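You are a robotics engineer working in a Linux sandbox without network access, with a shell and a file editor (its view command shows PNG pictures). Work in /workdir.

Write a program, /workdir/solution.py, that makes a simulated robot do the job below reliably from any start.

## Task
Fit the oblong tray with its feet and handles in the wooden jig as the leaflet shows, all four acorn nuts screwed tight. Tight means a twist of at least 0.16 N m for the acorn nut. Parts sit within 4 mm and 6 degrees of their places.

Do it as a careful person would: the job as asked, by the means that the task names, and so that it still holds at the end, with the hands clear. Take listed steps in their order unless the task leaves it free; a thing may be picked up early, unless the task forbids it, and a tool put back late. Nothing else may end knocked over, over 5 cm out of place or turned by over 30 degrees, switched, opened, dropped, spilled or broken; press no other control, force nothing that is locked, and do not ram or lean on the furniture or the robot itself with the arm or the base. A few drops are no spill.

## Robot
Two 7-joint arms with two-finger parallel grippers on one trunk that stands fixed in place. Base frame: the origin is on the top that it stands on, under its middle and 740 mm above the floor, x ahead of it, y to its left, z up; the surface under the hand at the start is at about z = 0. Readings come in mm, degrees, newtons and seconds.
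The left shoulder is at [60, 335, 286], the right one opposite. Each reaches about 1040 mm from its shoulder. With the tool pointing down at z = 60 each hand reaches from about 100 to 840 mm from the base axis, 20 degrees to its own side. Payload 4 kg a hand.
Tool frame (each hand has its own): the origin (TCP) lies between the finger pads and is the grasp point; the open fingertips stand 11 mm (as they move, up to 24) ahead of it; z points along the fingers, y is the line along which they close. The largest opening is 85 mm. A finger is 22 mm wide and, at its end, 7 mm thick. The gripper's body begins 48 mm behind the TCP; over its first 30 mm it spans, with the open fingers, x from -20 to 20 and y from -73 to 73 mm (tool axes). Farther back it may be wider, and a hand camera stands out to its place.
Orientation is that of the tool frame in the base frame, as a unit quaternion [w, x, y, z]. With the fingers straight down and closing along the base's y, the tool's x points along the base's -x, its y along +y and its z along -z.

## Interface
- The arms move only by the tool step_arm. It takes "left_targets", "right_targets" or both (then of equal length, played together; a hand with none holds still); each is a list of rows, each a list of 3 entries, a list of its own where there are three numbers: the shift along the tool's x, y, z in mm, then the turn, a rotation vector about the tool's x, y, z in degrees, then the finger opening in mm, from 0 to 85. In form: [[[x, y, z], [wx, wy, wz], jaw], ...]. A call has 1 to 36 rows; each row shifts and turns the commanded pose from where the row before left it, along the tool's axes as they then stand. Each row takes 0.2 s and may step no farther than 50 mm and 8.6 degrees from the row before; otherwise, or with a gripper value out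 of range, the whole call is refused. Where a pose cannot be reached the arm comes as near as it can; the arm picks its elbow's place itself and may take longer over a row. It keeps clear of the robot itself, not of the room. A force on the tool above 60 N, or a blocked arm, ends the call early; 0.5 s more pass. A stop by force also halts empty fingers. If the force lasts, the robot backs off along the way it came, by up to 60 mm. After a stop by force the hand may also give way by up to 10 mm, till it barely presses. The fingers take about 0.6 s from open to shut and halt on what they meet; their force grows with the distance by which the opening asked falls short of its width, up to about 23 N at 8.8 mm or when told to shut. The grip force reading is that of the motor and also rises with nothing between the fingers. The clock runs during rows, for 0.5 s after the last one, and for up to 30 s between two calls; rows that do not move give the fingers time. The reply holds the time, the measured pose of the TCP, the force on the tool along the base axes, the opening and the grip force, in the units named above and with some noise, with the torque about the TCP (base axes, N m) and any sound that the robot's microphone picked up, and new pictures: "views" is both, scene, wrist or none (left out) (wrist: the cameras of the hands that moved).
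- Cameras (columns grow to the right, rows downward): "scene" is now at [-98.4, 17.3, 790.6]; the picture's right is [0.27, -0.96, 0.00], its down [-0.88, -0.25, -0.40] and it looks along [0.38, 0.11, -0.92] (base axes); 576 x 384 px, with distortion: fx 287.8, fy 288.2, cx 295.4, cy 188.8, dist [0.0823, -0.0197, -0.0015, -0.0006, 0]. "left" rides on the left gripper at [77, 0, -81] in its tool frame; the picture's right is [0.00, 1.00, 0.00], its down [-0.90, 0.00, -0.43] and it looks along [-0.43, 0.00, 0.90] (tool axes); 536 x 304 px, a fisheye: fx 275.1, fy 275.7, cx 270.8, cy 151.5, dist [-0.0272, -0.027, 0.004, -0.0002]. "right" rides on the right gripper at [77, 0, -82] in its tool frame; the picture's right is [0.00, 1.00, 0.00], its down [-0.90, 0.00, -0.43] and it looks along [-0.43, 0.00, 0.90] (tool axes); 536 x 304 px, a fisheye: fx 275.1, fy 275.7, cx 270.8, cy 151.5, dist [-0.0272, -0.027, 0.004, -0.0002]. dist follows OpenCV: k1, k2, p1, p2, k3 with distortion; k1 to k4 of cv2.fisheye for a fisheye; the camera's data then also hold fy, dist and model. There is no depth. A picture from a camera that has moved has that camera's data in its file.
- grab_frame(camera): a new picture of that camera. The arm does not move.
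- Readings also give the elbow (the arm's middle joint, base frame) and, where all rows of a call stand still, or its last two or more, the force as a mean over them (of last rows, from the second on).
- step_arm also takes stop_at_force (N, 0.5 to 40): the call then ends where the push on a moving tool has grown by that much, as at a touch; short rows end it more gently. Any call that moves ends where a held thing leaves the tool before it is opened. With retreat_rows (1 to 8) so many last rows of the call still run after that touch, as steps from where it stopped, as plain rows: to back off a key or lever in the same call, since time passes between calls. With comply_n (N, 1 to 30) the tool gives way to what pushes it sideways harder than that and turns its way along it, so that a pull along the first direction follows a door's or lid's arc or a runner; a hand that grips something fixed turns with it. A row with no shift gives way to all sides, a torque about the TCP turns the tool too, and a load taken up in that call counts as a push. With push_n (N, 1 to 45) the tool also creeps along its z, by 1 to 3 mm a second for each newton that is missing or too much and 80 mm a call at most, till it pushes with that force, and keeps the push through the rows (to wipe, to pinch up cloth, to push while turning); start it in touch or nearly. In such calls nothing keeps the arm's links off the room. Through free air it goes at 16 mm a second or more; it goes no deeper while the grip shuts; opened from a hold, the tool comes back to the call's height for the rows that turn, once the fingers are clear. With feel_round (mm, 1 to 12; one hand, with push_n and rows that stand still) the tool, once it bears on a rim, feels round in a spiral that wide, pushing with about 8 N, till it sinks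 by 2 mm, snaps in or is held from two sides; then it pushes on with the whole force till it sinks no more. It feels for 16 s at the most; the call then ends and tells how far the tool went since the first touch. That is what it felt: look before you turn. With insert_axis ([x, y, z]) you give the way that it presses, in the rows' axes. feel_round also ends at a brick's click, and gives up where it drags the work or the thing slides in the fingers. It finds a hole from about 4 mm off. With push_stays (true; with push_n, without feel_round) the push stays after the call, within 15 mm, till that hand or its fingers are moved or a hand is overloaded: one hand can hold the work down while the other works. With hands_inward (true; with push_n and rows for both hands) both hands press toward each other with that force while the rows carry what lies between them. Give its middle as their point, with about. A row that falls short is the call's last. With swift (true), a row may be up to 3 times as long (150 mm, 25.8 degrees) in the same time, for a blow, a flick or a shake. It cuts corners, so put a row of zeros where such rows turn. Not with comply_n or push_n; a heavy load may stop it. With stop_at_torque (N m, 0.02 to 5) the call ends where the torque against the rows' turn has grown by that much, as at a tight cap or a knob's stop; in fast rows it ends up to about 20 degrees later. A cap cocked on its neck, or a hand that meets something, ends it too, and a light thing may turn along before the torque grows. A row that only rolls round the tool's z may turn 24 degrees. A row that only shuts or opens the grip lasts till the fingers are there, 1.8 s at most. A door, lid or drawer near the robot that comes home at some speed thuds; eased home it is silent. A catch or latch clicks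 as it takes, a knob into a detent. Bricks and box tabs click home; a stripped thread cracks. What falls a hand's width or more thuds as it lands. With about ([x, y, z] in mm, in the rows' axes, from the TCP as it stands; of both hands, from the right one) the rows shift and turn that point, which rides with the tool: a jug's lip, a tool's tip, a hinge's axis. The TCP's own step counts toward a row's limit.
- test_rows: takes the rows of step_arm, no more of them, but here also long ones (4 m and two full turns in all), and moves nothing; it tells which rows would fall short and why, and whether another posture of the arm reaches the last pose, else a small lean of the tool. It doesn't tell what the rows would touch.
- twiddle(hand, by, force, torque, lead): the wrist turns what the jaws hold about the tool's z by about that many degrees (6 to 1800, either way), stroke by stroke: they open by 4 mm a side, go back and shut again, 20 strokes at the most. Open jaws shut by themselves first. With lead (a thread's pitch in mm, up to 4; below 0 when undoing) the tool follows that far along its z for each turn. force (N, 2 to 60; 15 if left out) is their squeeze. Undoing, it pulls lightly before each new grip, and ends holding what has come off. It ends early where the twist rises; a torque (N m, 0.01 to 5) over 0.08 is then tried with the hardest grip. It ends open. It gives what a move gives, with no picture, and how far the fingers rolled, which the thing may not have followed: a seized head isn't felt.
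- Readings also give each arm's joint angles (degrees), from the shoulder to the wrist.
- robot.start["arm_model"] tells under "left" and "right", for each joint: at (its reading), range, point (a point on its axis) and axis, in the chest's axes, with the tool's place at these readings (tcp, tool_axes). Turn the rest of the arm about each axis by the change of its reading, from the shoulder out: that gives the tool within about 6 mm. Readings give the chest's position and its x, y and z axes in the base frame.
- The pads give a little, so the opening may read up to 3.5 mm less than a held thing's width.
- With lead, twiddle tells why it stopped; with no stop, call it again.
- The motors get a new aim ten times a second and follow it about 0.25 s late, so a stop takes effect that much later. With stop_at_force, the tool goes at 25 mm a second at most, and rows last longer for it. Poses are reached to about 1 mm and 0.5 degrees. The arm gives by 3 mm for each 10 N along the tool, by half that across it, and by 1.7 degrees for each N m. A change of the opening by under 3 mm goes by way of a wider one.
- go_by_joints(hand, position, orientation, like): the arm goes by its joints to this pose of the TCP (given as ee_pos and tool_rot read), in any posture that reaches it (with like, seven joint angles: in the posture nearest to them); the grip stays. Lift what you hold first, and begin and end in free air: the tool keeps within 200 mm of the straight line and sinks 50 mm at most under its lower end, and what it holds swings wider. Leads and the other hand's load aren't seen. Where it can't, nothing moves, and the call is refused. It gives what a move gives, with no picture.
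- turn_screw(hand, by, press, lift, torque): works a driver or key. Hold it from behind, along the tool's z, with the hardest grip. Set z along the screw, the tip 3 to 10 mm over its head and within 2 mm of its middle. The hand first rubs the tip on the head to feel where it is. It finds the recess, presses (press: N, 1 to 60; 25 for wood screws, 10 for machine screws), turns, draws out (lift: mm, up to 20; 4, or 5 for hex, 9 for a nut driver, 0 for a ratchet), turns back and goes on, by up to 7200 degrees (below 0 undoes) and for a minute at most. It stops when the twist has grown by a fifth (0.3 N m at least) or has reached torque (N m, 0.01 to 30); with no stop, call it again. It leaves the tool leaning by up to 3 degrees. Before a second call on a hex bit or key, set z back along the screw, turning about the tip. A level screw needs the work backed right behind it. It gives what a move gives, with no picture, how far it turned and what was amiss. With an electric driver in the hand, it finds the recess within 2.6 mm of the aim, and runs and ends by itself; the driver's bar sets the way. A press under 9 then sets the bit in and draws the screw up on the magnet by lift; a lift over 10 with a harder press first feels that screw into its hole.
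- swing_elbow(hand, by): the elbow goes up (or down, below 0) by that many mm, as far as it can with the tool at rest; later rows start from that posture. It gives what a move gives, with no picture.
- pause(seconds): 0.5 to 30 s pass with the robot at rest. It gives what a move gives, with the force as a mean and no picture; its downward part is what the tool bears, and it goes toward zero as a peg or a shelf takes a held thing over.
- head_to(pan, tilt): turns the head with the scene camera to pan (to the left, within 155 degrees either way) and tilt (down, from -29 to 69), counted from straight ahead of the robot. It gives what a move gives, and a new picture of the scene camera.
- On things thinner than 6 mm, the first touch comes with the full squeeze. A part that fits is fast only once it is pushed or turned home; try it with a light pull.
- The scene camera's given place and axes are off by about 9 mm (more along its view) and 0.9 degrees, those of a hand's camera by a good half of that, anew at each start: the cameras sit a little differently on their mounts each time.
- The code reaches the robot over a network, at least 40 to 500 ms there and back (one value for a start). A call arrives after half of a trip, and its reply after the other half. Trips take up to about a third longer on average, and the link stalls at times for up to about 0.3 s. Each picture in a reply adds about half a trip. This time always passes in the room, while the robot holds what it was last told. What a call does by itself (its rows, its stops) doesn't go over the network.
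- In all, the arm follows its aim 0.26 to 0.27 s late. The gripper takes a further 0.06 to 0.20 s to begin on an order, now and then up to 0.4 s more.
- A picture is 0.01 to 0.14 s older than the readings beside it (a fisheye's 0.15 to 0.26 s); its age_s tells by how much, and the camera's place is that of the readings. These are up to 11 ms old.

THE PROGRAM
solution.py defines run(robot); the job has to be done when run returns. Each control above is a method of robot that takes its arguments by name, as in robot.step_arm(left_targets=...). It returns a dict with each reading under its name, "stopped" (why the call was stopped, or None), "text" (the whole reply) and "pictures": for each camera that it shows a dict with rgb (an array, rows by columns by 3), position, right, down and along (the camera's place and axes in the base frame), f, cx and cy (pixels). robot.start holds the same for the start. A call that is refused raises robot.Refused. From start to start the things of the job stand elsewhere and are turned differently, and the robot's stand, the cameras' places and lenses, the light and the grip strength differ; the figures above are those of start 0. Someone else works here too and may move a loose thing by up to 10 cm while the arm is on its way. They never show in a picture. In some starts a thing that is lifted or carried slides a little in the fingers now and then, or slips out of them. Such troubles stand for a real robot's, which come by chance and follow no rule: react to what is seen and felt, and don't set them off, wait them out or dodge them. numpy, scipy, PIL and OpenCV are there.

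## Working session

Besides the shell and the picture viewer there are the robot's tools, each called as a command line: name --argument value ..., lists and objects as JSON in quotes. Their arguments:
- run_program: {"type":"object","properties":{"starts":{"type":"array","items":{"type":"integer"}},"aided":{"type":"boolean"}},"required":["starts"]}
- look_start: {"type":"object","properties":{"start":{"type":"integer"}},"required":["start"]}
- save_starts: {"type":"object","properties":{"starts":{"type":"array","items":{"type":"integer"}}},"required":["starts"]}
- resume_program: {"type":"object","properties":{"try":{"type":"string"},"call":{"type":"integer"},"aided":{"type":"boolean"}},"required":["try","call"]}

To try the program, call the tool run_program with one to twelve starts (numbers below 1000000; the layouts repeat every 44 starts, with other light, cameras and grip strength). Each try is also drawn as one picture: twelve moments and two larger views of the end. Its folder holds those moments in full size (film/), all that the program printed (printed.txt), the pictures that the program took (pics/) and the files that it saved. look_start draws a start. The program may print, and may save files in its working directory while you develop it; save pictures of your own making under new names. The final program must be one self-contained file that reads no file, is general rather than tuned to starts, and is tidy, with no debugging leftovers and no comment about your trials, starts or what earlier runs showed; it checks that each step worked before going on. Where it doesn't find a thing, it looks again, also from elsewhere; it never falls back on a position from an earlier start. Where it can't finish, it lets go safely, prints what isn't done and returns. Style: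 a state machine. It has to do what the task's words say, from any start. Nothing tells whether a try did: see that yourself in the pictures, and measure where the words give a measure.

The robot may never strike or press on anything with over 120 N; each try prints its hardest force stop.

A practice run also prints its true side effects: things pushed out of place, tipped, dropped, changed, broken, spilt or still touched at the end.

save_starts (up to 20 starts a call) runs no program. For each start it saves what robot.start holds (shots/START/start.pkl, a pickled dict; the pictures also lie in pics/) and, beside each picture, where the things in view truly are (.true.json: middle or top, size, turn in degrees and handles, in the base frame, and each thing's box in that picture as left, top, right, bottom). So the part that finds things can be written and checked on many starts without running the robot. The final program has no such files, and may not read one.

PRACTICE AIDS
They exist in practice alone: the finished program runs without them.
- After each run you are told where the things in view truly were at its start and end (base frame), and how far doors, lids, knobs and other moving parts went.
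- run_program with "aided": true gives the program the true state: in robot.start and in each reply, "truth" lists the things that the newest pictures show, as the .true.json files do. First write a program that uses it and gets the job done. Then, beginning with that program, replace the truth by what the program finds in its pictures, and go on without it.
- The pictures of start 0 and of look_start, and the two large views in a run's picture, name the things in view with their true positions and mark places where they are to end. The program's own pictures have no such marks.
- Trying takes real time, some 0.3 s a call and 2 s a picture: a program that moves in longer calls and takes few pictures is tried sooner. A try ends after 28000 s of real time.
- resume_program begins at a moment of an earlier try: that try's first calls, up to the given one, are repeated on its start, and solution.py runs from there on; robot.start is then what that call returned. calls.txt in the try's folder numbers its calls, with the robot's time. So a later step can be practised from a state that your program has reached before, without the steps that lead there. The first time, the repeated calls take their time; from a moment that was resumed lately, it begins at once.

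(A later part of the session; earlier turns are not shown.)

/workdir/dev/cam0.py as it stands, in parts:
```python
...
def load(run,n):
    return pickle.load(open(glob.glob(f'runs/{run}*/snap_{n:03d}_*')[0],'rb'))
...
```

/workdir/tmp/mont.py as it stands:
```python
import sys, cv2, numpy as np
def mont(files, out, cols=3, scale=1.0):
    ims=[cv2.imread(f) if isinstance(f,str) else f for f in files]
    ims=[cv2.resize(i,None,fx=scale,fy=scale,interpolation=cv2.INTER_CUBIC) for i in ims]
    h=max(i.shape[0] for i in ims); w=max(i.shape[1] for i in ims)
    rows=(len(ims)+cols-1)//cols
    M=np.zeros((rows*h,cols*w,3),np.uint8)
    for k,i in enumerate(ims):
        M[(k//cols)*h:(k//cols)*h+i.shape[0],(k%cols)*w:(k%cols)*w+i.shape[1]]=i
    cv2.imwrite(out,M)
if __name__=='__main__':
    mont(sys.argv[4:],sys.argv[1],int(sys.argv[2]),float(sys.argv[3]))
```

View /workdir/tmp/m.png

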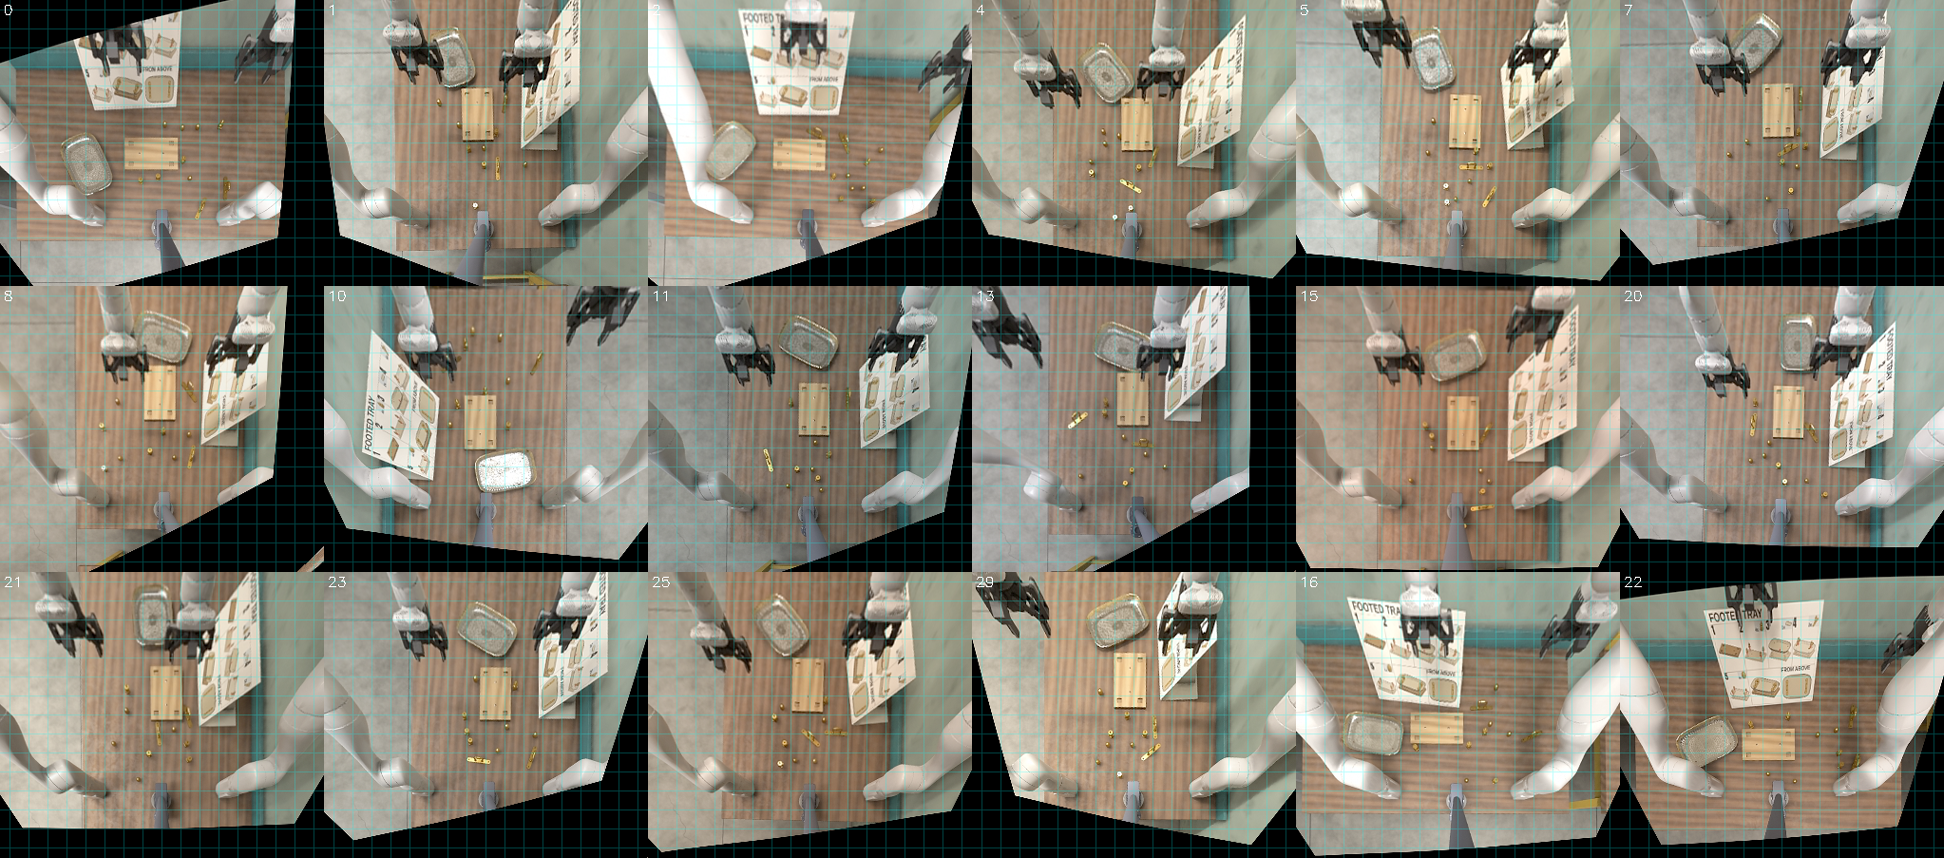

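```bash
cd /workdir; python3 - <<'E'
import sys,pickle; sys.path[:0]=['tmp','dev']
from mont import mont
from cam0 import *
mont([f'shots/{s}/pics/000_right.png' for s in (1,2,4,5,7,9,11,13,14,15,17,19,21,23,25,29)],'tmp/m.png',4,0.9)
for s in (1,4,5,7,8,10,11,13,15,20,21,23,25,29):
    d=pickle.load(open(f'shots/{s}/start.pkl','rb')); print(s,d['right_elbow'],d['left_elbow'],d['right_joint angles'],[ (p['f'],p['rgb'].shape) for p in d['pictures'].values()][:2])
E
```

```text
1 [210.2, -341.9, 681.1] [266.1, 366.6, 647.1] [-1.0, 21.3, -39.1, 89.1, 13.8, 74.4, 140.2] [(227.1, (384, 576, 3)), (275.1, (304, 536, 3))]
4 [233.8, -305.6, 669.1] [199.3, 454.9, 660.6] [10.1, 24.7, -30.7, 86.2, 12.9, 72.6, 137.7] [(219.5, (384, 576, 3)), (275.1, (304, 536, 3))]
5 [294.0, -424.4, 621.2] [274.0, 433.9, 637.5] [-20.5, 37.6, -56.1, 82.3, 31.3, 76.6, 142.8] [(211.1, (384, 576, 3)), (275.1, (304, 536, 3))]
7 [170.3, -364.7, 690.2] [177.2, 353.3, 689.1] [-13.3, 16.7, -46.8, 89.6, 12.3, 79.0, 145.3] [(274.1, (384, 576, 3)), (275.1, (304, 536, 3))]
8 [175.2, -369.0, 691.5] [224.2, 335.7, 673.5] [-14.8, 17.2, -47.5, 93.9, 13.0, 74.7, 145.1] [(247.8, (384, 576, 3)), (275.1, (304, 536, 3))]
10 [206.3, -477.0, 649.1] [204.7, 360.1, 681.0] [-42.4, 30.9, -80.2, 83.8, 30.4, 90.3, 144.0] [(236.2, (384, 576, 3)), (275.1, (304, 536, 3))]
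11 [222.3, -424.1, 663.2] [166.6, 347.2, 691.9] [-27.3, 27.0, -56.7, 88.6, 22.9, 76.8, 148.2] [(226.5, (384, 576, 3)), (275.1, (304, 536, 3))]
13 [239.8, -265.1, 663.7] [195.6, 574.3, 599.4] [21.7, 27.0, -20.4, 80.4, 9.4, 74.3, 137.4] [(248.3, (384, 576, 3)), (275.1, (304, 536, 3))]
15 [262.0, -425.0, 644.9] [187.8, 350.9, 689.3] [-22.6, 32.7, -62.2, 82.9, 28.9, 81.5, 140.0] [(222.4, (384, 576, 3)), (275.1, (304, 536, 3))]
20 [194.3, -350.1, 682.2] [182.7, 348.7, 692.2] [-6.1, 19.4, -43.4, 86.6, 13.4, 79.3, 141.8] [(229.7, (384, 576, 3)), (275.1, (304, 536, 3))]
21 [230.5, -292.8, 669.7] [238.6, 443.9, 652.6] [13.8, 24.6, -27.5, 82.3, 11.4, 75.9, 138.1] [(238.9, (384, 576, 3)), (275.1, (304, 536, 3))]
23 [267.8, -399.3, 644.2] [235.0, 370.7, 665.8] [-16.7, 32.2, -54.8, 82.5, 26.3, 78.8, 141.0] [(266.2, (384, 576, 3)), (275.1, (304, 536, 3))]
25 [189.6, -349.4, 685.8] [235.6, 481.1, 634.0] [-5.0, 19.1, -42.5, 84.6, 12.9, 81.3, 142.1] [(213.3, (384, 576, 3)), (275.1, (304, 536, 3))]
29 [193.6, -347.3, 684.9] [184.4, 448.9, 666.4] [-2.4, 19.5, -39.1, 87.5, 12.4, 77.4, 142.2] [(285.6, (384, 576, 3)), (275.1, (304, 536, 3))]
```

View /workdir/tmp/m.png

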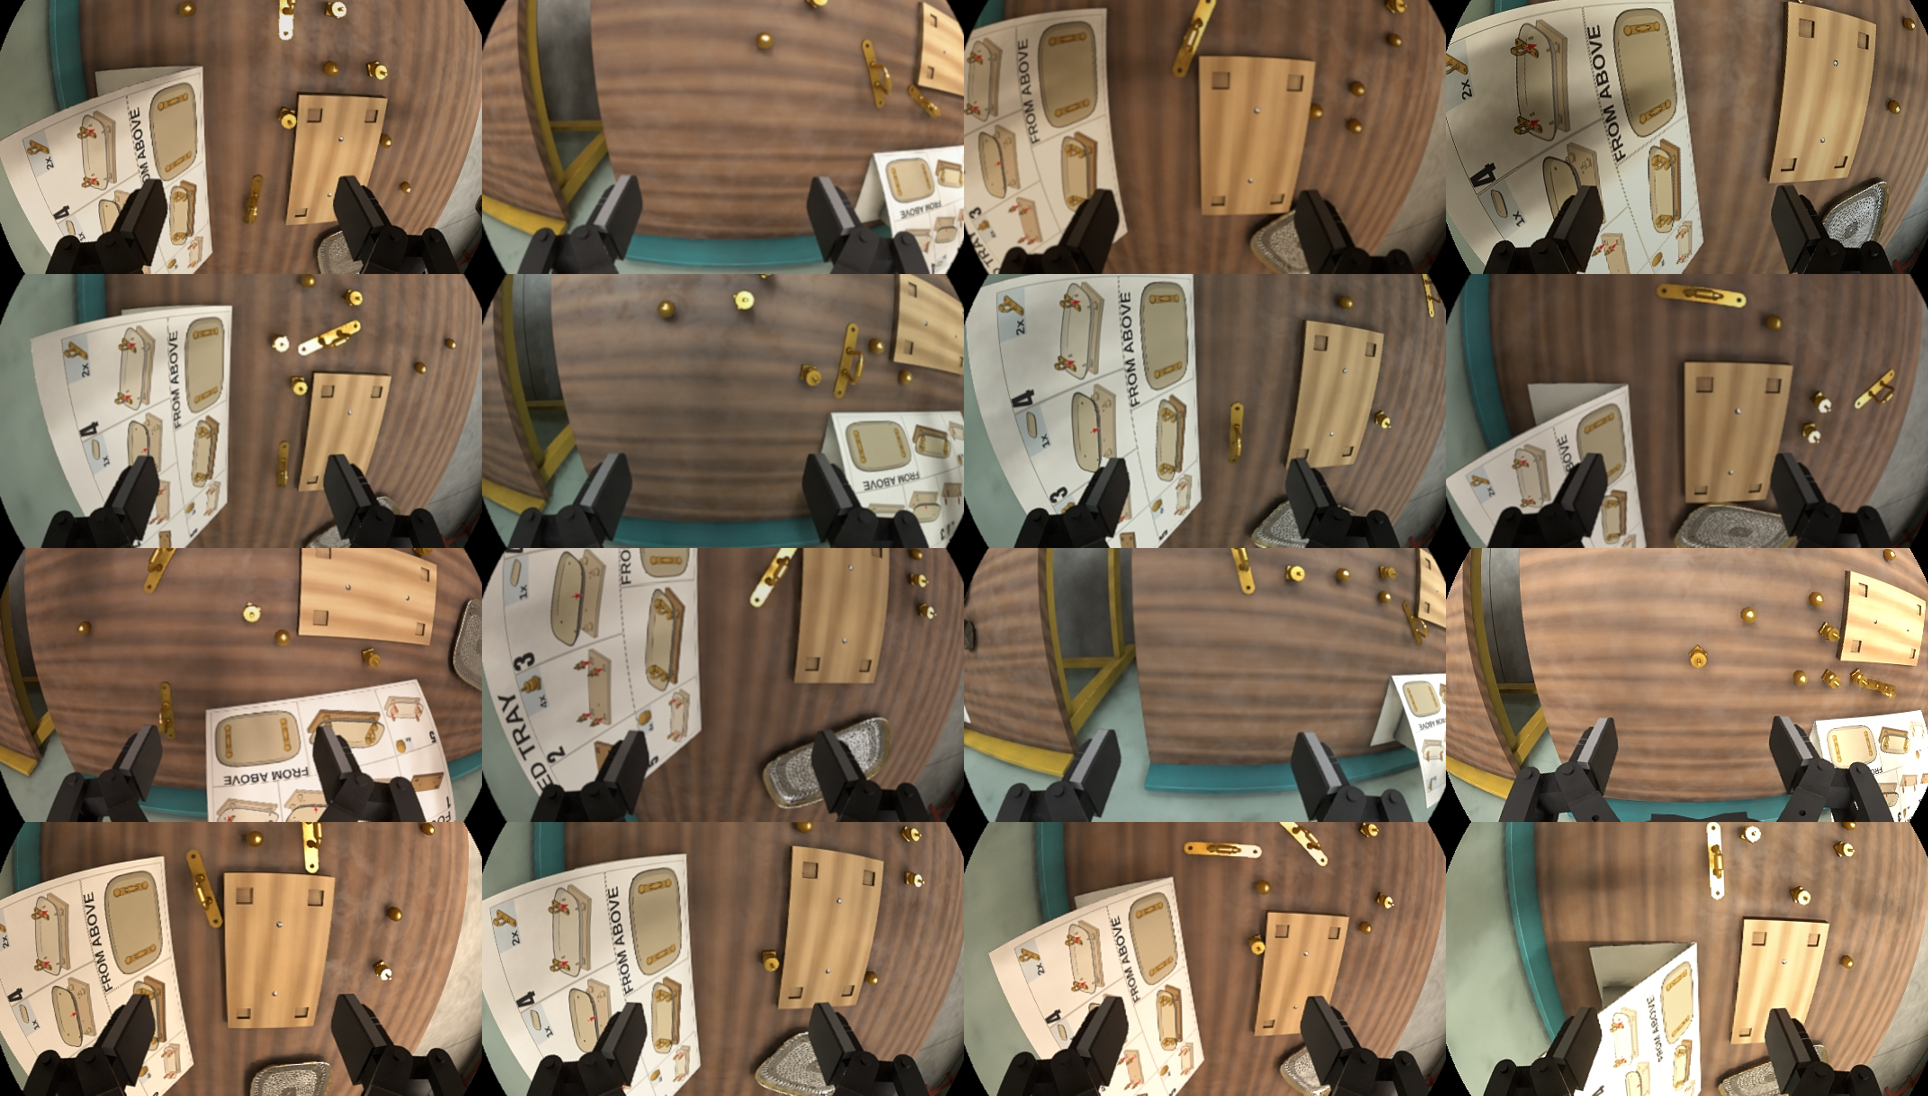

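```bash
cd /workdir; mkdir -p src; cat > src/a_head.py <<'E'
"""Fits the footed tray together in its jig: four feet, the tray, two handles, four acorn nuts.

Lengths are in mm and angles in degrees.  A pose is a 4 x 4 matrix in the base frame.
"""
import itertools
from dataclasses import dataclass, field
from functools import cached_property

import cv2
import numpy as np
from scipy.ndimage import map_coordinates
from scipy.optimize import least_squares
from scipy.spatial.transform import Rotation


# ---------------------------------------------------------------- poses

def vec(*values):
    return np.array(values, float)


def shift(x=0.0, y=0.0, z=0.0):
    pose = np.eye(4)
    pose[:3, 3] = x, y, z
    return pose


def turn(x=0.0, y=0.0, z=0.0):
    """A turn about the origin, given as a rotation vector."""
    pose = np.eye(4)
    pose[:3, :3] = cv2.Rodrigues(np.radians(vec(x, y, z)))[0]
    return pose


def upright(x, y, z=0.0, yaw=0.0):
    return shift(x, y, z) @ turn(z=yaw)


def inverse(pose):
    result = np.eye(4)
    result[:3, :3] = pose[:3, :3].T
    result[:3, 3] = -pose[:3, :3].T @ pose[:3, 3]
    return result


def carry(pose, points):
    """The points of a pose's own frame, in the frame that the pose is given in."""
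    return np.asarray(points, float) @ pose[:3, :3].T + pose[:3, 3]


def nudged(pose, twist):
    """The pose, shifted by twist[:3] and turned about its own origin by twist[3:], on the outer axes."""
    result = turn(*twist[3:]) @ pose
    result[:3, 3] = pose[:3, 3] + twist[:3]
    return result


def twist_between(start, end):
    """The twist that nudges one pose into the other."""
    rotation = Rotation.from_matrix(end[:3, :3] @ start[:3, :3].T)
    return np.r_[end[:3, 3] - start[:3, 3], rotation.as_rotvec(degrees=True)]


def gap(one, other):
    """How far apart two poses are: distance and angle."""
    twist = twist_between(one, other)
    return np.linalg.norm(twist[:3]), np.linalg.norm(twist[3:])


def place(pose):
    return pose[:3, 3].copy()


def yaw_of(pose):
    return np.degrees(np.arctan2(pose[1, 0], pose[0, 0]))


def tilt_of(pose):
    return np.degrees(np.arccos(np.clip(pose[2, 2], -1, 1)))


def apart(one, other):
    """The level distance between two poses."""
    return np.linalg.norm(one[:2, 3] - other[:2, 3])


def unit(vectors):
    return vectors / (np.linalg.norm(vectors, axis=-1, keepdims=True) + 1e-12)
E
cat > src/b_shapes.py <<'E'


# ---------------------------------------------------------------- the things of the job

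def lathe(profile, count=24):
    """Points on a solid of revolution about z, from its (radius, height) profile."""
    angles = np.linspace(0, 2 * np.pi, count, endpoint=False)
    return np.array([(r * np.cos(a), r * np.sin(a), z) for r, z in profile for a in angles])


def box(xs, ys, zs):
    return np.array(list(itertools.product(xs, ys, zs)), float)


def oval(half_length, half_width, z, count=96):
    """The tray's outline, a superellipse."""
    angles = np.linspace(0, 2 * np.pi, count, endpoint=False)
    cos, sin = np.cos(angles), np.sin(angles)
    radius = (cos ** 4 + sin ** 4) ** -0.25
    return np.c_[half_length * radius * cos, half_width * radius * sin, np.full(count, float(z))]


def rod(start, end, radius):
    ball = lathe([(radius * np.cos(a), radius * np.sin(a)) for a in np.radians([-70, -35, 0, 35, 70])], 10)
    return np.vstack([ball + start, ball + end])


JIG_HALF = (135.0, 80.0)
JIG_TOP = 18.0
POCKET_HALF = 12.0
POCKET_FLOOR = 11.0
STUD_X, STUD_Y = 102.0, 52.0
STUDS = [(i * STUD_X, j * STUD_Y) for i in (1, -1) for j in (1, -1)]

# Each shape is a list of convex pieces, with the origin in the middle of its underside.
SHAPES = {
    'foot': [box((-11.3, 11.3), (-11.3, 11.3), (0, 7)),
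             lathe([(8, 7), (10.5, 10.5), (11.5, 15), (11.2, 19), (9, 22.5), (6.5, 24.5)]),
             lathe([(6.5, 25), (11, 29), (11, 31)]),
             lathe([(2.5, 31), (2.5, 46), (1.7, 47)], 12)],
    'nut': [lathe([(10.5, 0), (11.8, 7), (11.8, 12), (10, 19), (7, 25), (3, 28.3), (0.5, 29)])],
    'handle': [np.vstack([lathe([(10, 0), (10, 3)]) + (0, side * STUD_Y, 0) for side in (1, -1)]),
               lathe([(5.8, -10), (5.8, 10)])[:, [0, 2, 1]] + (0, 0, 44.5)]
              + [rod((0, side * y0, z0), (0, side * y1, z1), radius)
                 for side in (1, -1)
                 for y0, z0, y1, z1, radius in ((17, 3, 17, 5, 5), (17, 5, 21, 32, 3), (21, 32, 17, 42, 3.5),
                                                (17, 42, 10, 44.5, 4))],
    'tray': [np.vstack([oval(150, 100, 23.3), oval(136, 87, 0)])],
    'jig': [box((-JIG_HALF[0], JIG_HALF[0]), (-JIG_HALF[1], JIG_HALF[1]), (0, JIG_TOP))],
}
E
cat > src/c_view.py <<'E'


# ---------------------------------------------------------------- pictures

class Lens:
    """A camera at the moment of a picture; `mount` is the twist that corrects its given place."""

    def __init__(self, picture, mount=np.zeros(6)):
        left, _, right = np.linalg.svd(np.array([picture[k] for k in ('right', 'down', 'along')], float).T)
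        given = shift(*picture['position'])
        given[:3, :3] = left @ right
        self.pose = given @ shift(*mount[:3]) @ turn(*mount[3:])
        self.focal = vec(picture['f'], picture.get('fy', picture['f']))
        self.centre = vec(picture['cx'], picture['cy'])
        self.dist = np.r_[picture.get('dist', []), np.zeros(5)]
        self.fisheye = picture.get('model') == 'fisheye'
        self.height, self.width = picture['rgb'].shape[:2]

    def project(self, points):
        local = (np.asarray(points, float) - self.pose[:3, 3]) @ self.pose[:3, :3]
        k = self.dist
        if self.fisheye:
            radius = np.hypot(local[..., 0], local[..., 1]) + 1e-9
            angle = np.minimum(np.arctan2(radius, local[..., 2]), 1.4)
            square = angle ** 2
            bent = angle * (1 + square * (k[0] + square * (k[1] + square * (k[2] + square * k[3]))))
            return local[..., :2] * (bent / radius)[..., None] * self.focal + self.centre
        depth = np.maximum(local[..., 2], np.hypot(local[..., 0], local[..., 1]) / 2 + 1e-9)
        x, y = local[..., 0] / depth, local[..., 1] / depth
        square = x * x + y * y
        gain = 1 + square * (k[0] + square * (k[1] + square * k[4]))
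        bent = np.stack([x * gain + 2 * k[2] * x * y + k[3] * (square + 2 * x * x),
                         y * gain + 2 * k[3] * x * y + k[2] * (square + 2 * y * y)], -1)
        return bent * self.focal + self.centre

    def rays(self, pixels):
        flat = (np.asarray(pixels, float) - self.centre) / self.focal
        bent = np.linalg.norm(flat, axis=-1) + 1e-12
        k = self.dist
        terms = k[:4] if self.fisheye else k[[0, 1, 4]]
        plain = bent
        for _ in range(12):
            plain = bent / (1 + sum(term * plain ** (2 * n + 2) for n, term in enumerate(terms)))
        angle = plain if self.fisheye else np.arctan(plain)
        local = np.concatenate([flat * (np.sin(angle) / bent)[..., None], np.cos(angle)[..., None]], -1)
        return local @ self.pose[:3, :3].T

    def on_level(self, pixels, z):
        """Where the pixels' rays meet the level plane at height z."""
        rays = self.rays(pixels)
        return self.pose[:3, 3] + rays * ((z - self.pose[2, 3]) / np.minimum(rays[..., 2], -1e-3))[..., None]
E
cat > tmp/shape.py <<'E'
import sys; sys.path[:0]=['dev','tmp']
for f in('a_head','b_shapes','c_view'): exec(open(f'src/{f}.py').read())
from cam0 import load; from mont import mont
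CR=np.array([-0.9,0.1,-1.7,-0.28,0.05,-0.3])
def draw(pic,mount,kind,pose,half,k=8):
    L=Lens(pic,mount); c=L.project(carry(pose,np.vstack(SHAPES[kind]))); c=np.round((c.min(0)+c.max(0))/2)
    M=np.array([[k,0,k*(half-c[0])],[0,k,k*(half-c[1])]])
    im=cv2.warpAffine((255*(pic['rgb'][...,::-1]/255.)**.7).astype(np.uint8),M,(2*half*k,2*half*k),flags=cv2.INTER_CUBIC)
    for p in SHAPES[kind]:
        uv=L.project(carry(pose,p))@M[:,:2].T+M[:,2]
        cv2.polylines(im,[cv2.convexHull(np.round(uv).astype(np.int32))],True,(255,255,0),1)
    return im
if __name__=='__main__':
    ims=[draw(load(r,n)['pic'],CR,'foot',upright(*p),55,4) for r,n,p in(('003',13,(526,-305.2,0,-8)),('003',16,(526,-305.2,0,-8)),('003',12,(526,-305.2,0,-8)),('007',12,(526,-305.2,0,-8)))]
    ims+=[draw(load(r,n)['pic'],CR,'nut',upright(*p),55,4) for r,n,p in(('003',16,(520,-187.8,0,-8)),('003',15,(520,-187.8,0,-8)),('007',8,(257,-146,0,-8)),('003',13,(520,-187.8,0,-8)))]
    mont(ims,'tmp/m.png',4,1)
E
python3 tmp/shape.py
```

```text
(no output)
```

View /workdir/tmp/m.png

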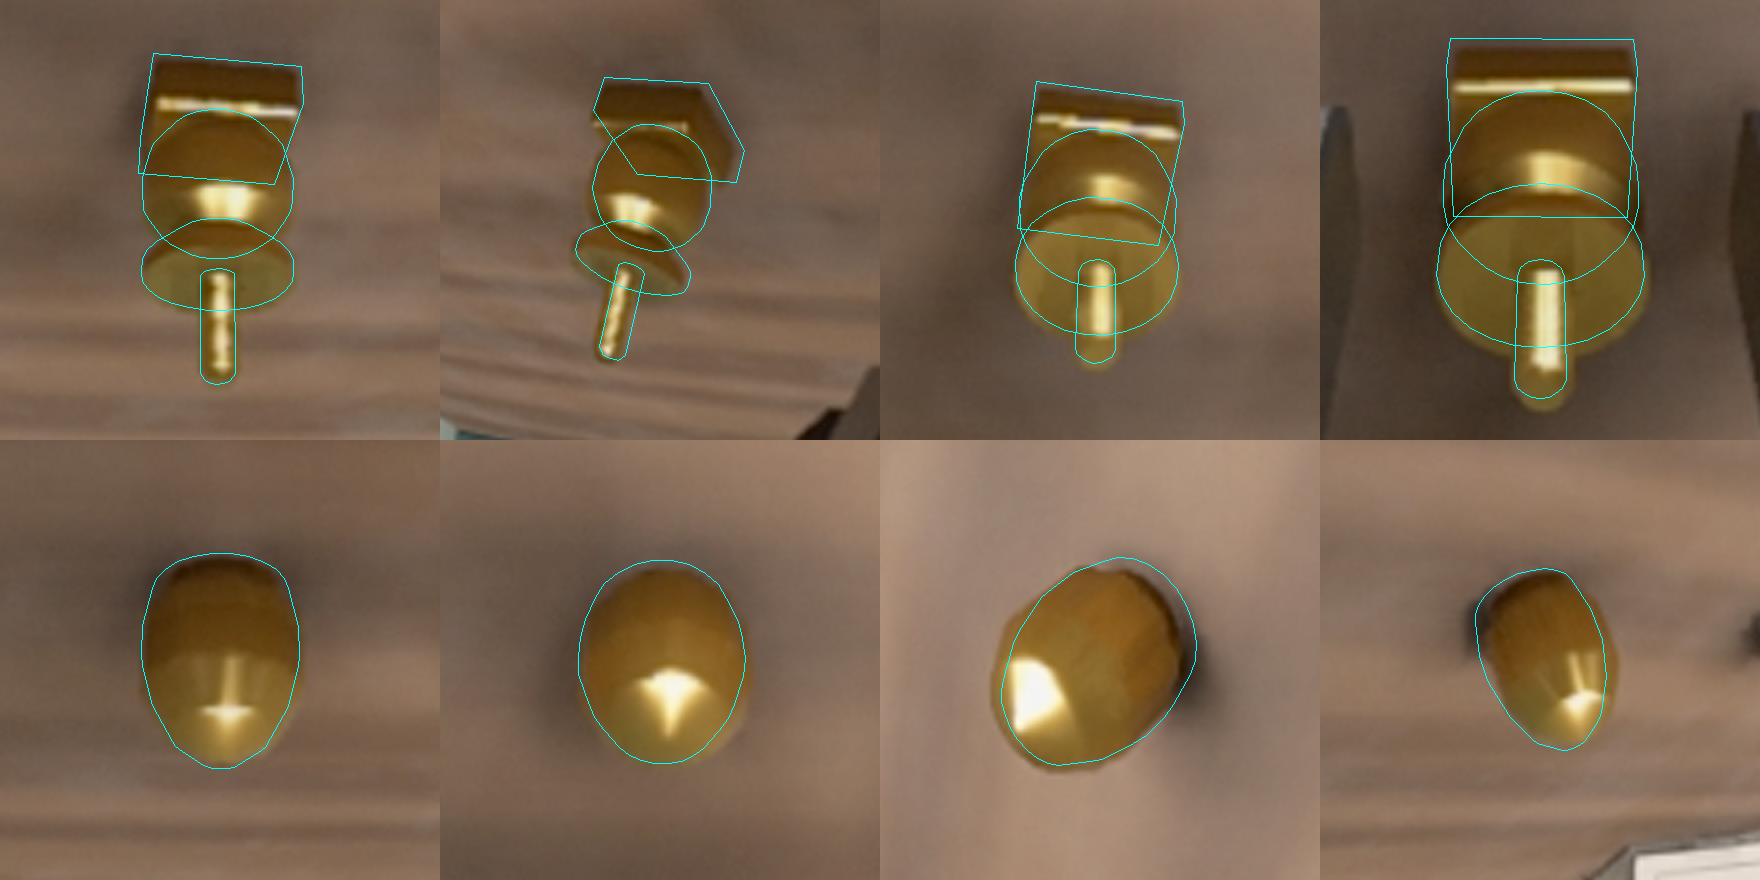

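```bash
cd /workdir; ls; ls src dev tmp runs; cat dev/lib1.py
```

```text
dev
pics
runs
shots
solution.py
src
start0
tmp
dev:
cam0.py
e1.py
e2.py
e3.py
e4.py
e5.py
e6.py
e7.py
e8.py
e9.py
lib0.py
lib1.py

runs:
003_start0
004_start0
005_start0
006_start0
007_start0
008_start0
009_start0
010_start0
011_start0

src:
a_head.py
b_shapes.py
c_view.py

tmp:
ba.py
ba2.py
ba3.py
lay.py
m.png
m2.png
m3.png
mont.py
r1.py
r2.py
r3.py
r4.py
shape.py
tr1.py
import numpy as np, cv2, pickle
from scipy.spatial.transform import Rotation as Rot
np.set_printoptions(precision=2,suppress=True,linewidth=170)
def Rq(q): return Rot.from_quat([q[1],q[2],q[3],q[0]]).as_matrix()
def qR(R):
    q=Rot.from_matrix(R).as_quat(); return [float(q[3]),float(q[0]),float(q[1]),float(q[2])]
def Rz(d): return Rot.from_euler('z',d,degrees=True).as_matrix()
def Ry(d): return Rot.from_euler('y',d,degrees=True).as_matrix()
def Rx(d): return Rot.from_euler('x',d,degrees=True).as_matrix()
DOWN=np.diag([-1.,1,-1])
def down(yaw=0,pitch=0,roll=0): return Rz(yaw)@Ry(-pitch)@Rx(roll)@DOWN
def A(*a): return np.array(a,float)
class Bot:
    def __init__(s,robot):
        s.r=robot; s.last=robot.start; s.n=0; s.truth=robot.start.get('truth')
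        s.jaw={h:min(85,robot.start[h+'_gripper_width']) for h in('left','right')}
        s.cmd={h:s.pose(h) for h in('left','right')}
    def up(s,o):
        if 'left_ee_pos' in o: s.last=o
        if o.get('truth'): s.truth=o['truth']
        if o.get('stopped'): print('   STOP',o['stopped'][:130])
        extra={k:v for k,v in o.items() if not k.startswith('stopped') and k not in('taken','stopped','text','time','truth','pictures','head pan, tilt') and not k.startswith(('left_','right_','chest','left joints','right joints'))}
        if extra: print('   ',extra)
        return o
    def pose(s,h): return np.array(s.last[h+'_ee_pos']),Rq(s.last[h+'_tool_rot'])
    def sync(s,h): s.cmd[h]=s.pose(h)
    def rows(s,h,way,jaw=None,step=40,astep=8):
        p,R=s.cmd[h]; rows=[]
        if jaw is None: jaw=s.jaw[h]
        for p1,R1 in way:
            p1=np.array(p1,float); R1=R if R1 is None else R1
            rv=Rot.from_matrix(R.T@R1).as_rotvec()
            n=int(max(1,np.ceil(np.linalg.norm(p1-p)/step),np.ceil(np.degrees(np.linalg.norm(rv))/astep)))
            dR=Rot.from_rotvec(rv/n).as_matrix()
            for i in range(n):
                rows.append([(R.T@((p1-p)/n)).tolist(),np.degrees(rv/n).tolist(),float(jaw)]); R=R@dR
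            p=p1
        return rows,(p,R)
    def move(s,h,way,jaw=None,step=40,astep=8,still=0,**kw):
        rows,end=s.rows(h,way,jaw,step,astep)
        if jaw is not None: s.jaw[h]=jaw
        rows+=[[[0,0,0],[0,0,0],s.jaw[h]]]*still
        s.cmd[h]=end
        for i in range(0,len(rows),36):
            o=s.up(s.r.step_arm(**{h+'_targets':rows[i:i+36]},**kw))
            if o['stopped'] or 'push_n' in kw or 'comply_n' in kw or np.linalg.norm(s.pose(h)[0]-end[0])>5 and i+36>=len(rows): s.sync(h)
            if o['stopped']: break
        return o
    def to(s,h,p,R=None,**kw): return s.move(h,[(p,R)],**kw)
    def by(s,h,d,**kw): return s.to(h,s.cmd[h][0]+d,None,**kw)
    def fine(s,h,p,R,tol=0.4,n=6):
        p=np.array(p,float); s.to(h,p,R,still=2)
        for i in range(n):
            q,Q=s.pose(h); e=p-q; ea=Rot.from_matrix(R@Q.T).as_rotvec()
            if np.linalg.norm(e[:2])<tol and abs(e[2])<1 and np.degrees(np.linalg.norm(ea))<0.4: break
            s.to(h,s.cmd[h][0]+0.6*e,Rot.from_rotvec(0.6*ea).as_matrix()@s.cmd[h][1],still=2)
        print('   fine',i,p-s.pose(h)[0])
    def grip(s,h,jaw,n=1,**kw):
        s.jaw[h]=jaw
        o=s.up(s.r.step_arm(**{h+'_targets':[[[0,0,0],[0,0,0],jaw]]*n},**kw))
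        if 'push_n' in kw or 'comply_n' in kw: s.sync(h)
        return o
    def snap(s,cam,tag=''):
        o=s.r.grab_frame(camera=cam); s.up(o)
        pic=o['pictures'][cam]
        pickle.dump(dict(pic=pic,last={k:v for k,v in s.last.items() if k not in('pictures',)},truth=o.get('truth')),open(f'snap_{s.n:03d}_{tag}.pkl','wb')); s.n+=1
        return pic
    def tell(s,name):
        for t in s.truth:
            if name in t['name']: print('   ',t['name'],t['centre'],t['yaw'],t['tilt'],t['foot_top_z'])
    def show(s,h,tag=''):
        o=s.last
        print(tag,'t',o['time'],h[0],o[h+'_ee_pos'],np.round(Rot.from_matrix(Rq(o[h+'_tool_rot'])@DOWN.T).as_euler('xyz',degrees=True),1),'F',o[h+'_force'],'T',o[h+'_wrist_torque'],'w',o[h+'_gripper_width'],o[h+'_gripper_force'])
CAM=np.array([77,0,-81.5])
def campose(target,dist,yaw,elev):
    R=down(yaw,(90-elev)-25.5)
    along=R@np.array([-0.43,0,0.903])
    return np.array(target,float)-along*dist-R@CAM,R
def spiral(r,n,turns):
    t=np.linspace(0,1,n+1); a=t*turns*2*np.pi; rr=r*np.minimum(1,t*1.5)
    return np.stack([rr*np.cos(a),rr*np.sin(a),0*a],1)
def wiggle(b,h,xy,r=1.2,push=3,n=24,turns=3):
    c=A(xy[0],xy[1],b.cmd[h][0][2])
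    return b.move(h,[(c+d,None) for d in spiral(r,n,turns)]+[(c,None)],push_n=push,still=2)
```

```bash
cd /workdir; cat src/a_head.py src/b_shapes.py src/c_view.py; cat dev/e9.py
```

```text
"""Fits the footed tray together in its jig: four feet, the tray, two handles, four acorn nuts.

Lengths are in mm and angles in degrees.  A pose is a 4 x 4 matrix in the base frame.
"""
import itertools
from dataclasses import dataclass, field
from functools import cached_property

import cv2
import numpy as np
from scipy.ndimage import map_coordinates
from scipy.optimize import least_squares
from scipy.spatial.transform import Rotation


# ---------------------------------------------------------------- poses

def vec(*values):
    return np.array(values, float)


def shift(x=0.0, y=0.0, z=0.0):
    pose = np.eye(4)
    pose[:3, 3] = x, y, z
    return pose


def turn(x=0.0, y=0.0, z=0.0):
    """A turn about the origin, given as a rotation vector."""
    pose = np.eye(4)
    pose[:3, :3] = cv2.Rodrigues(np.radians(vec(x, y, z)))[0]
    return pose


def upright(x, y, z=0.0, yaw=0.0):
    return shift(x, y, z) @ turn(z=yaw)


def inverse(pose):
    result = np.eye(4)
    result[:3, :3] = pose[:3, :3].T
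    result[:3, 3] = -pose[:3, :3].T @ pose[:3, 3]
    return result


def carry(pose, points):
    """The points of a pose's own frame, in the frame that the pose is given in."""
    return np.asarray(points, float) @ pose[:3, :3].T + pose[:3, 3]


def nudged(pose, twist):
    """The pose, shifted by twist[:3] and turned about its own origin by twist[3:], on the outer axes."""
    result = turn(*twist[3:]) @ pose
    result[:3, 3] = pose[:3, 3] + twist[:3]
    return result


def twist_between(start, end):
    """The twist that nudges one pose into the other."""
    rotation = Rotation.from_matrix(end[:3, :3] @ start[:3, :3].T)
    return np.r_[end[:3, 3] - start[:3, 3], rotation.as_rotvec(degrees=True)]


def gap(one, other):
    """How far apart two poses are: distance and angle."""
    twist = twist_between(one, other)
    return np.linalg.norm(twist[:3]), np.linalg.norm(twist[3:])


def place(pose):
    return pose[:3, 3].copy()


def yaw_of(pose):
    return np.degrees(np.arctan2(pose[1, 0], pose[0, 0]))


def tilt_of(pose):
    return np.degrees(np.arccos(np.clip(pose[2, 2], -1, 1)))


def apart(one, other):
    """The level distance between two poses."""
    return np.linalg.norm(one[:2, 3] - other[:2, 3])


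def unit(vectors):
    return vectors / (np.linalg.norm(vectors, axis=-1, keepdims=True) + 1e-12)


# ---------------------------------------------------------------- the things of the job

def lathe(profile, count=24):
    """Points on a solid of revolution about z, from its (radius, height) profile."""
    angles = np.linspace(0, 2 * np.pi, count, endpoint=False)
    return np.array([(r * np.cos(a), r * np.sin(a), z) for r, z in profile for a in angles])


def box(xs, ys, zs):
    return np.array(list(itertools.product(xs, ys, zs)), float)


def oval(half_length, half_width, z, count=96):
    """The tray's outline, a superellipse."""
    angles = np.linspace(0, 2 * np.pi, count, endpoint=False)
    cos, sin = np.cos(angles), np.sin(angles)
    radius = (cos ** 4 + sin ** 4) ** -0.25
    return np.c_[half_length * radius * cos, half_width * radius * sin, np.full(count, float(z))]


def rod(start, end, radius):
    ball = lathe([(radius * np.cos(a), radius * np.sin(a)) for a in np.radians([-70, -35, 0, 35, 70])], 10)
    return np.vstack([ball + start, ball + end])


JIG_HALF = (135.0, 80.0)
JIG_TOP = 18.0
POCKET_HALF = 12.0
POCKET_FLOOR = 11.0
STUD_X, STUD_Y = 102.0, 52.0
STUDS = [(i * STUD_X, j * STUD_Y) for i in (1, -1) for j in (1, -1)]

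# Each shape is a list of convex pieces, with the origin in the middle of its underside.
SHAPES = {
    'foot': [box((-11.3, 11.3), (-11.3, 11.3), (0, 7)),
             lathe([(8, 7), (10.5, 10.5), (11.5, 15), (11.2, 19), (9, 22.5), (6.5, 24.5)]),
             lathe([(6.5, 25), (11, 29), (11, 31)]),
             lathe([(2.5, 31), (2.5, 46), (1.7, 47)], 12)],
    'nut': [lathe([(10.5, 0), (11.8, 7), (11.8, 12), (10, 19), (7, 25), (3, 28.3), (0.5, 29)])],
    'handle': [np.vstack([lathe([(10, 0), (10, 3)]) + (0, side * STUD_Y, 0) for side in (1, -1)]),
               lathe([(5.8, -10), (5.8, 10)])[:, [0, 2, 1]] + (0, 0, 44.5)]
              + [rod((0, side * y0, z0), (0, side * y1, z1), radius)
                 for side in (1, -1)
                 for y0, z0, y1, z1, radius in ((17, 3, 17, 5, 5), (17, 5, 21, 32, 3), (21, 32, 17, 42, 3.5),
                                                (17, 42, 10, 44.5, 4))],
    'tray': [np.vstack([oval(150, 100, 23.3), oval(136, 87, 0)])],
    'jig': [box((-JIG_HALF[0], JIG_HALF[0]), (-JIG_HALF[1], JIG_HALF[1]), (0, JIG_TOP))],
}


# ---------------------------------------------------------------- pictures

class Lens:
    """A camera at the moment of a picture; `mount` is the twist that corrects its given place."""

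    def __init__(self, picture, mount=np.zeros(6)):
        left, _, right = np.linalg.svd(np.array([picture[k] for k in ('right', 'down', 'along')], float).T)
        given = shift(*picture['position'])
        given[:3, :3] = left @ right
        self.pose = given @ shift(*mount[:3]) @ turn(*mount[3:])
        self.focal = vec(picture['f'], picture.get('fy', picture['f']))
        self.centre = vec(picture['cx'], picture['cy'])
        self.dist = np.r_[picture.get('dist', []), np.zeros(5)]
        self.fisheye = picture.get('model') == 'fisheye'
        self.height, self.width = picture['rgb'].shape[:2]

    def project(self, points):
        local = (np.asarray(points, float) - self.pose[:3, 3]) @ self.pose[:3, :3]
        k = self.dist
        if self.fisheye:
            radius = np.hypot(local[..., 0], local[..., 1]) + 1e-9
            angle = np.minimum(np.arctan2(radius, local[..., 2]), 1.4)
            square = angle ** 2
            bent = angle * (1 + square * (k[0] + square * (k[1] + square * (k[2] + square * k[3]))))
            return local[..., :2] * (bent / radius)[..., None] * self.focal + self.centre
        depth = np.maximum(local[..., 2], np.hypot(local[..., 0], local[..., 1]) / 2 + 1e-9)
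        x, y = local[..., 0] / depth, local[..., 1] / depth
        square = x * x + y * y
        gain = 1 + square * (k[0] + square * (k[1] + square * k[4]))
        bent = np.stack([x * gain + 2 * k[2] * x * y + k[3] * (square + 2 * x * x),
                         y * gain + 2 * k[3] * x * y + k[2] * (square + 2 * y * y)], -1)
        return bent * self.focal + self.centre

    def rays(self, pixels):
        flat = (np.asarray(pixels, float) - self.centre) / self.focal
        bent = np.linalg.norm(flat, axis=-1) + 1e-12
        k = self.dist
        terms = k[:4] if self.fisheye else k[[0, 1, 4]]
        plain = bent
        for _ in range(12):
            plain = bent / (1 + sum(term * plain ** (2 * n + 2) for n, term in enumerate(terms)))
        angle = plain if self.fisheye else np.arctan(plain)
        local = np.concatenate([flat * (np.sin(angle) / bent)[..., None], np.cos(angle)[..., None]], -1)
        return local @ self.pose[:3, :3].T

    def on_level(self, pixels, z):
        """Where the pixels' rays meet the level plane at height z."""
        rays = self.rays(pixels)
        return self.pose[:3, 3] + rays * ((z - self.pose[2, 3]) / np.minimum(rays[..., 2], -1e-3))[..., None]
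def run(robot):
    b=Bot(robot); h='left'
    T=A(326,377,0); u=Rz(25)@A(1,0,0); v=Rz(25)@A(0,1,0)
    def tt():
        t=[t for t in b.truth if 'oblong' in t['name']][0]; print('      tray',t['centre'],t['yaw'],t['tilt'],t['foot_top_z'])
    for roll,tz,ty in((33,6.5,-87.5),(25,5.5,-87.5),(15,5,-88),(40,7,-87.5),(28,5.5,-87.5)):
        t=[t for t in b.truth if 'oblong' in t['name']][0]; T=A(*t['centre'][:2],0)
        R=down(25,0,roll); z=R[:,2]
        tip=T+ty*v+A(0,0,tz); p=tip-24*z
        b.to(h,p-40*z+A(0,0,30),R,jaw=13); b.to(h,p-40*z,R); b.fine(h,p-6*z,R,n=2); b.to(h,p,R,step=2,stop_at_force=5); b.show(h,f'at {roll} {b.pose(h)[0]-p}'); tt()
        b.grip(h,0); b.show(h,'grip')
        b.by(h,[0,0,60],step=10,still=3); b.show(h,'lift'); tt()
        b.to(h,b.cmd[h][0],down(25,0,38),still=3); b.show(h,'level'); tt()
        for i in range(2): b.up(robot.pause(seconds=20)); b.show(h,'wait'); tt()
        if roll==28: break
        b.to(h,p+A(0,0,2),R,step=10); b.grip(h,15); b.to(h,p-40*z,R)
    R=down(-90,0,38); b.by(h,[0,0,30])
    b.to(h,[379-103,50,64+30],R,step=20,astep=5); b.show(h,'over'); tt()
    h='right'
    for yaw,el,d in((-180,64.5,230),(-90,64.5,260),(-135,64.5,230)):
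        p,R=campose([379,50,75],d,yaw,el); b.to(h,p+A(0,0,30),down(max(yaw,-135))); b.to(h,p,R,still=6); b.show(h); b.snap(h,'tray'); tt()
    b.snap('left','own')
```

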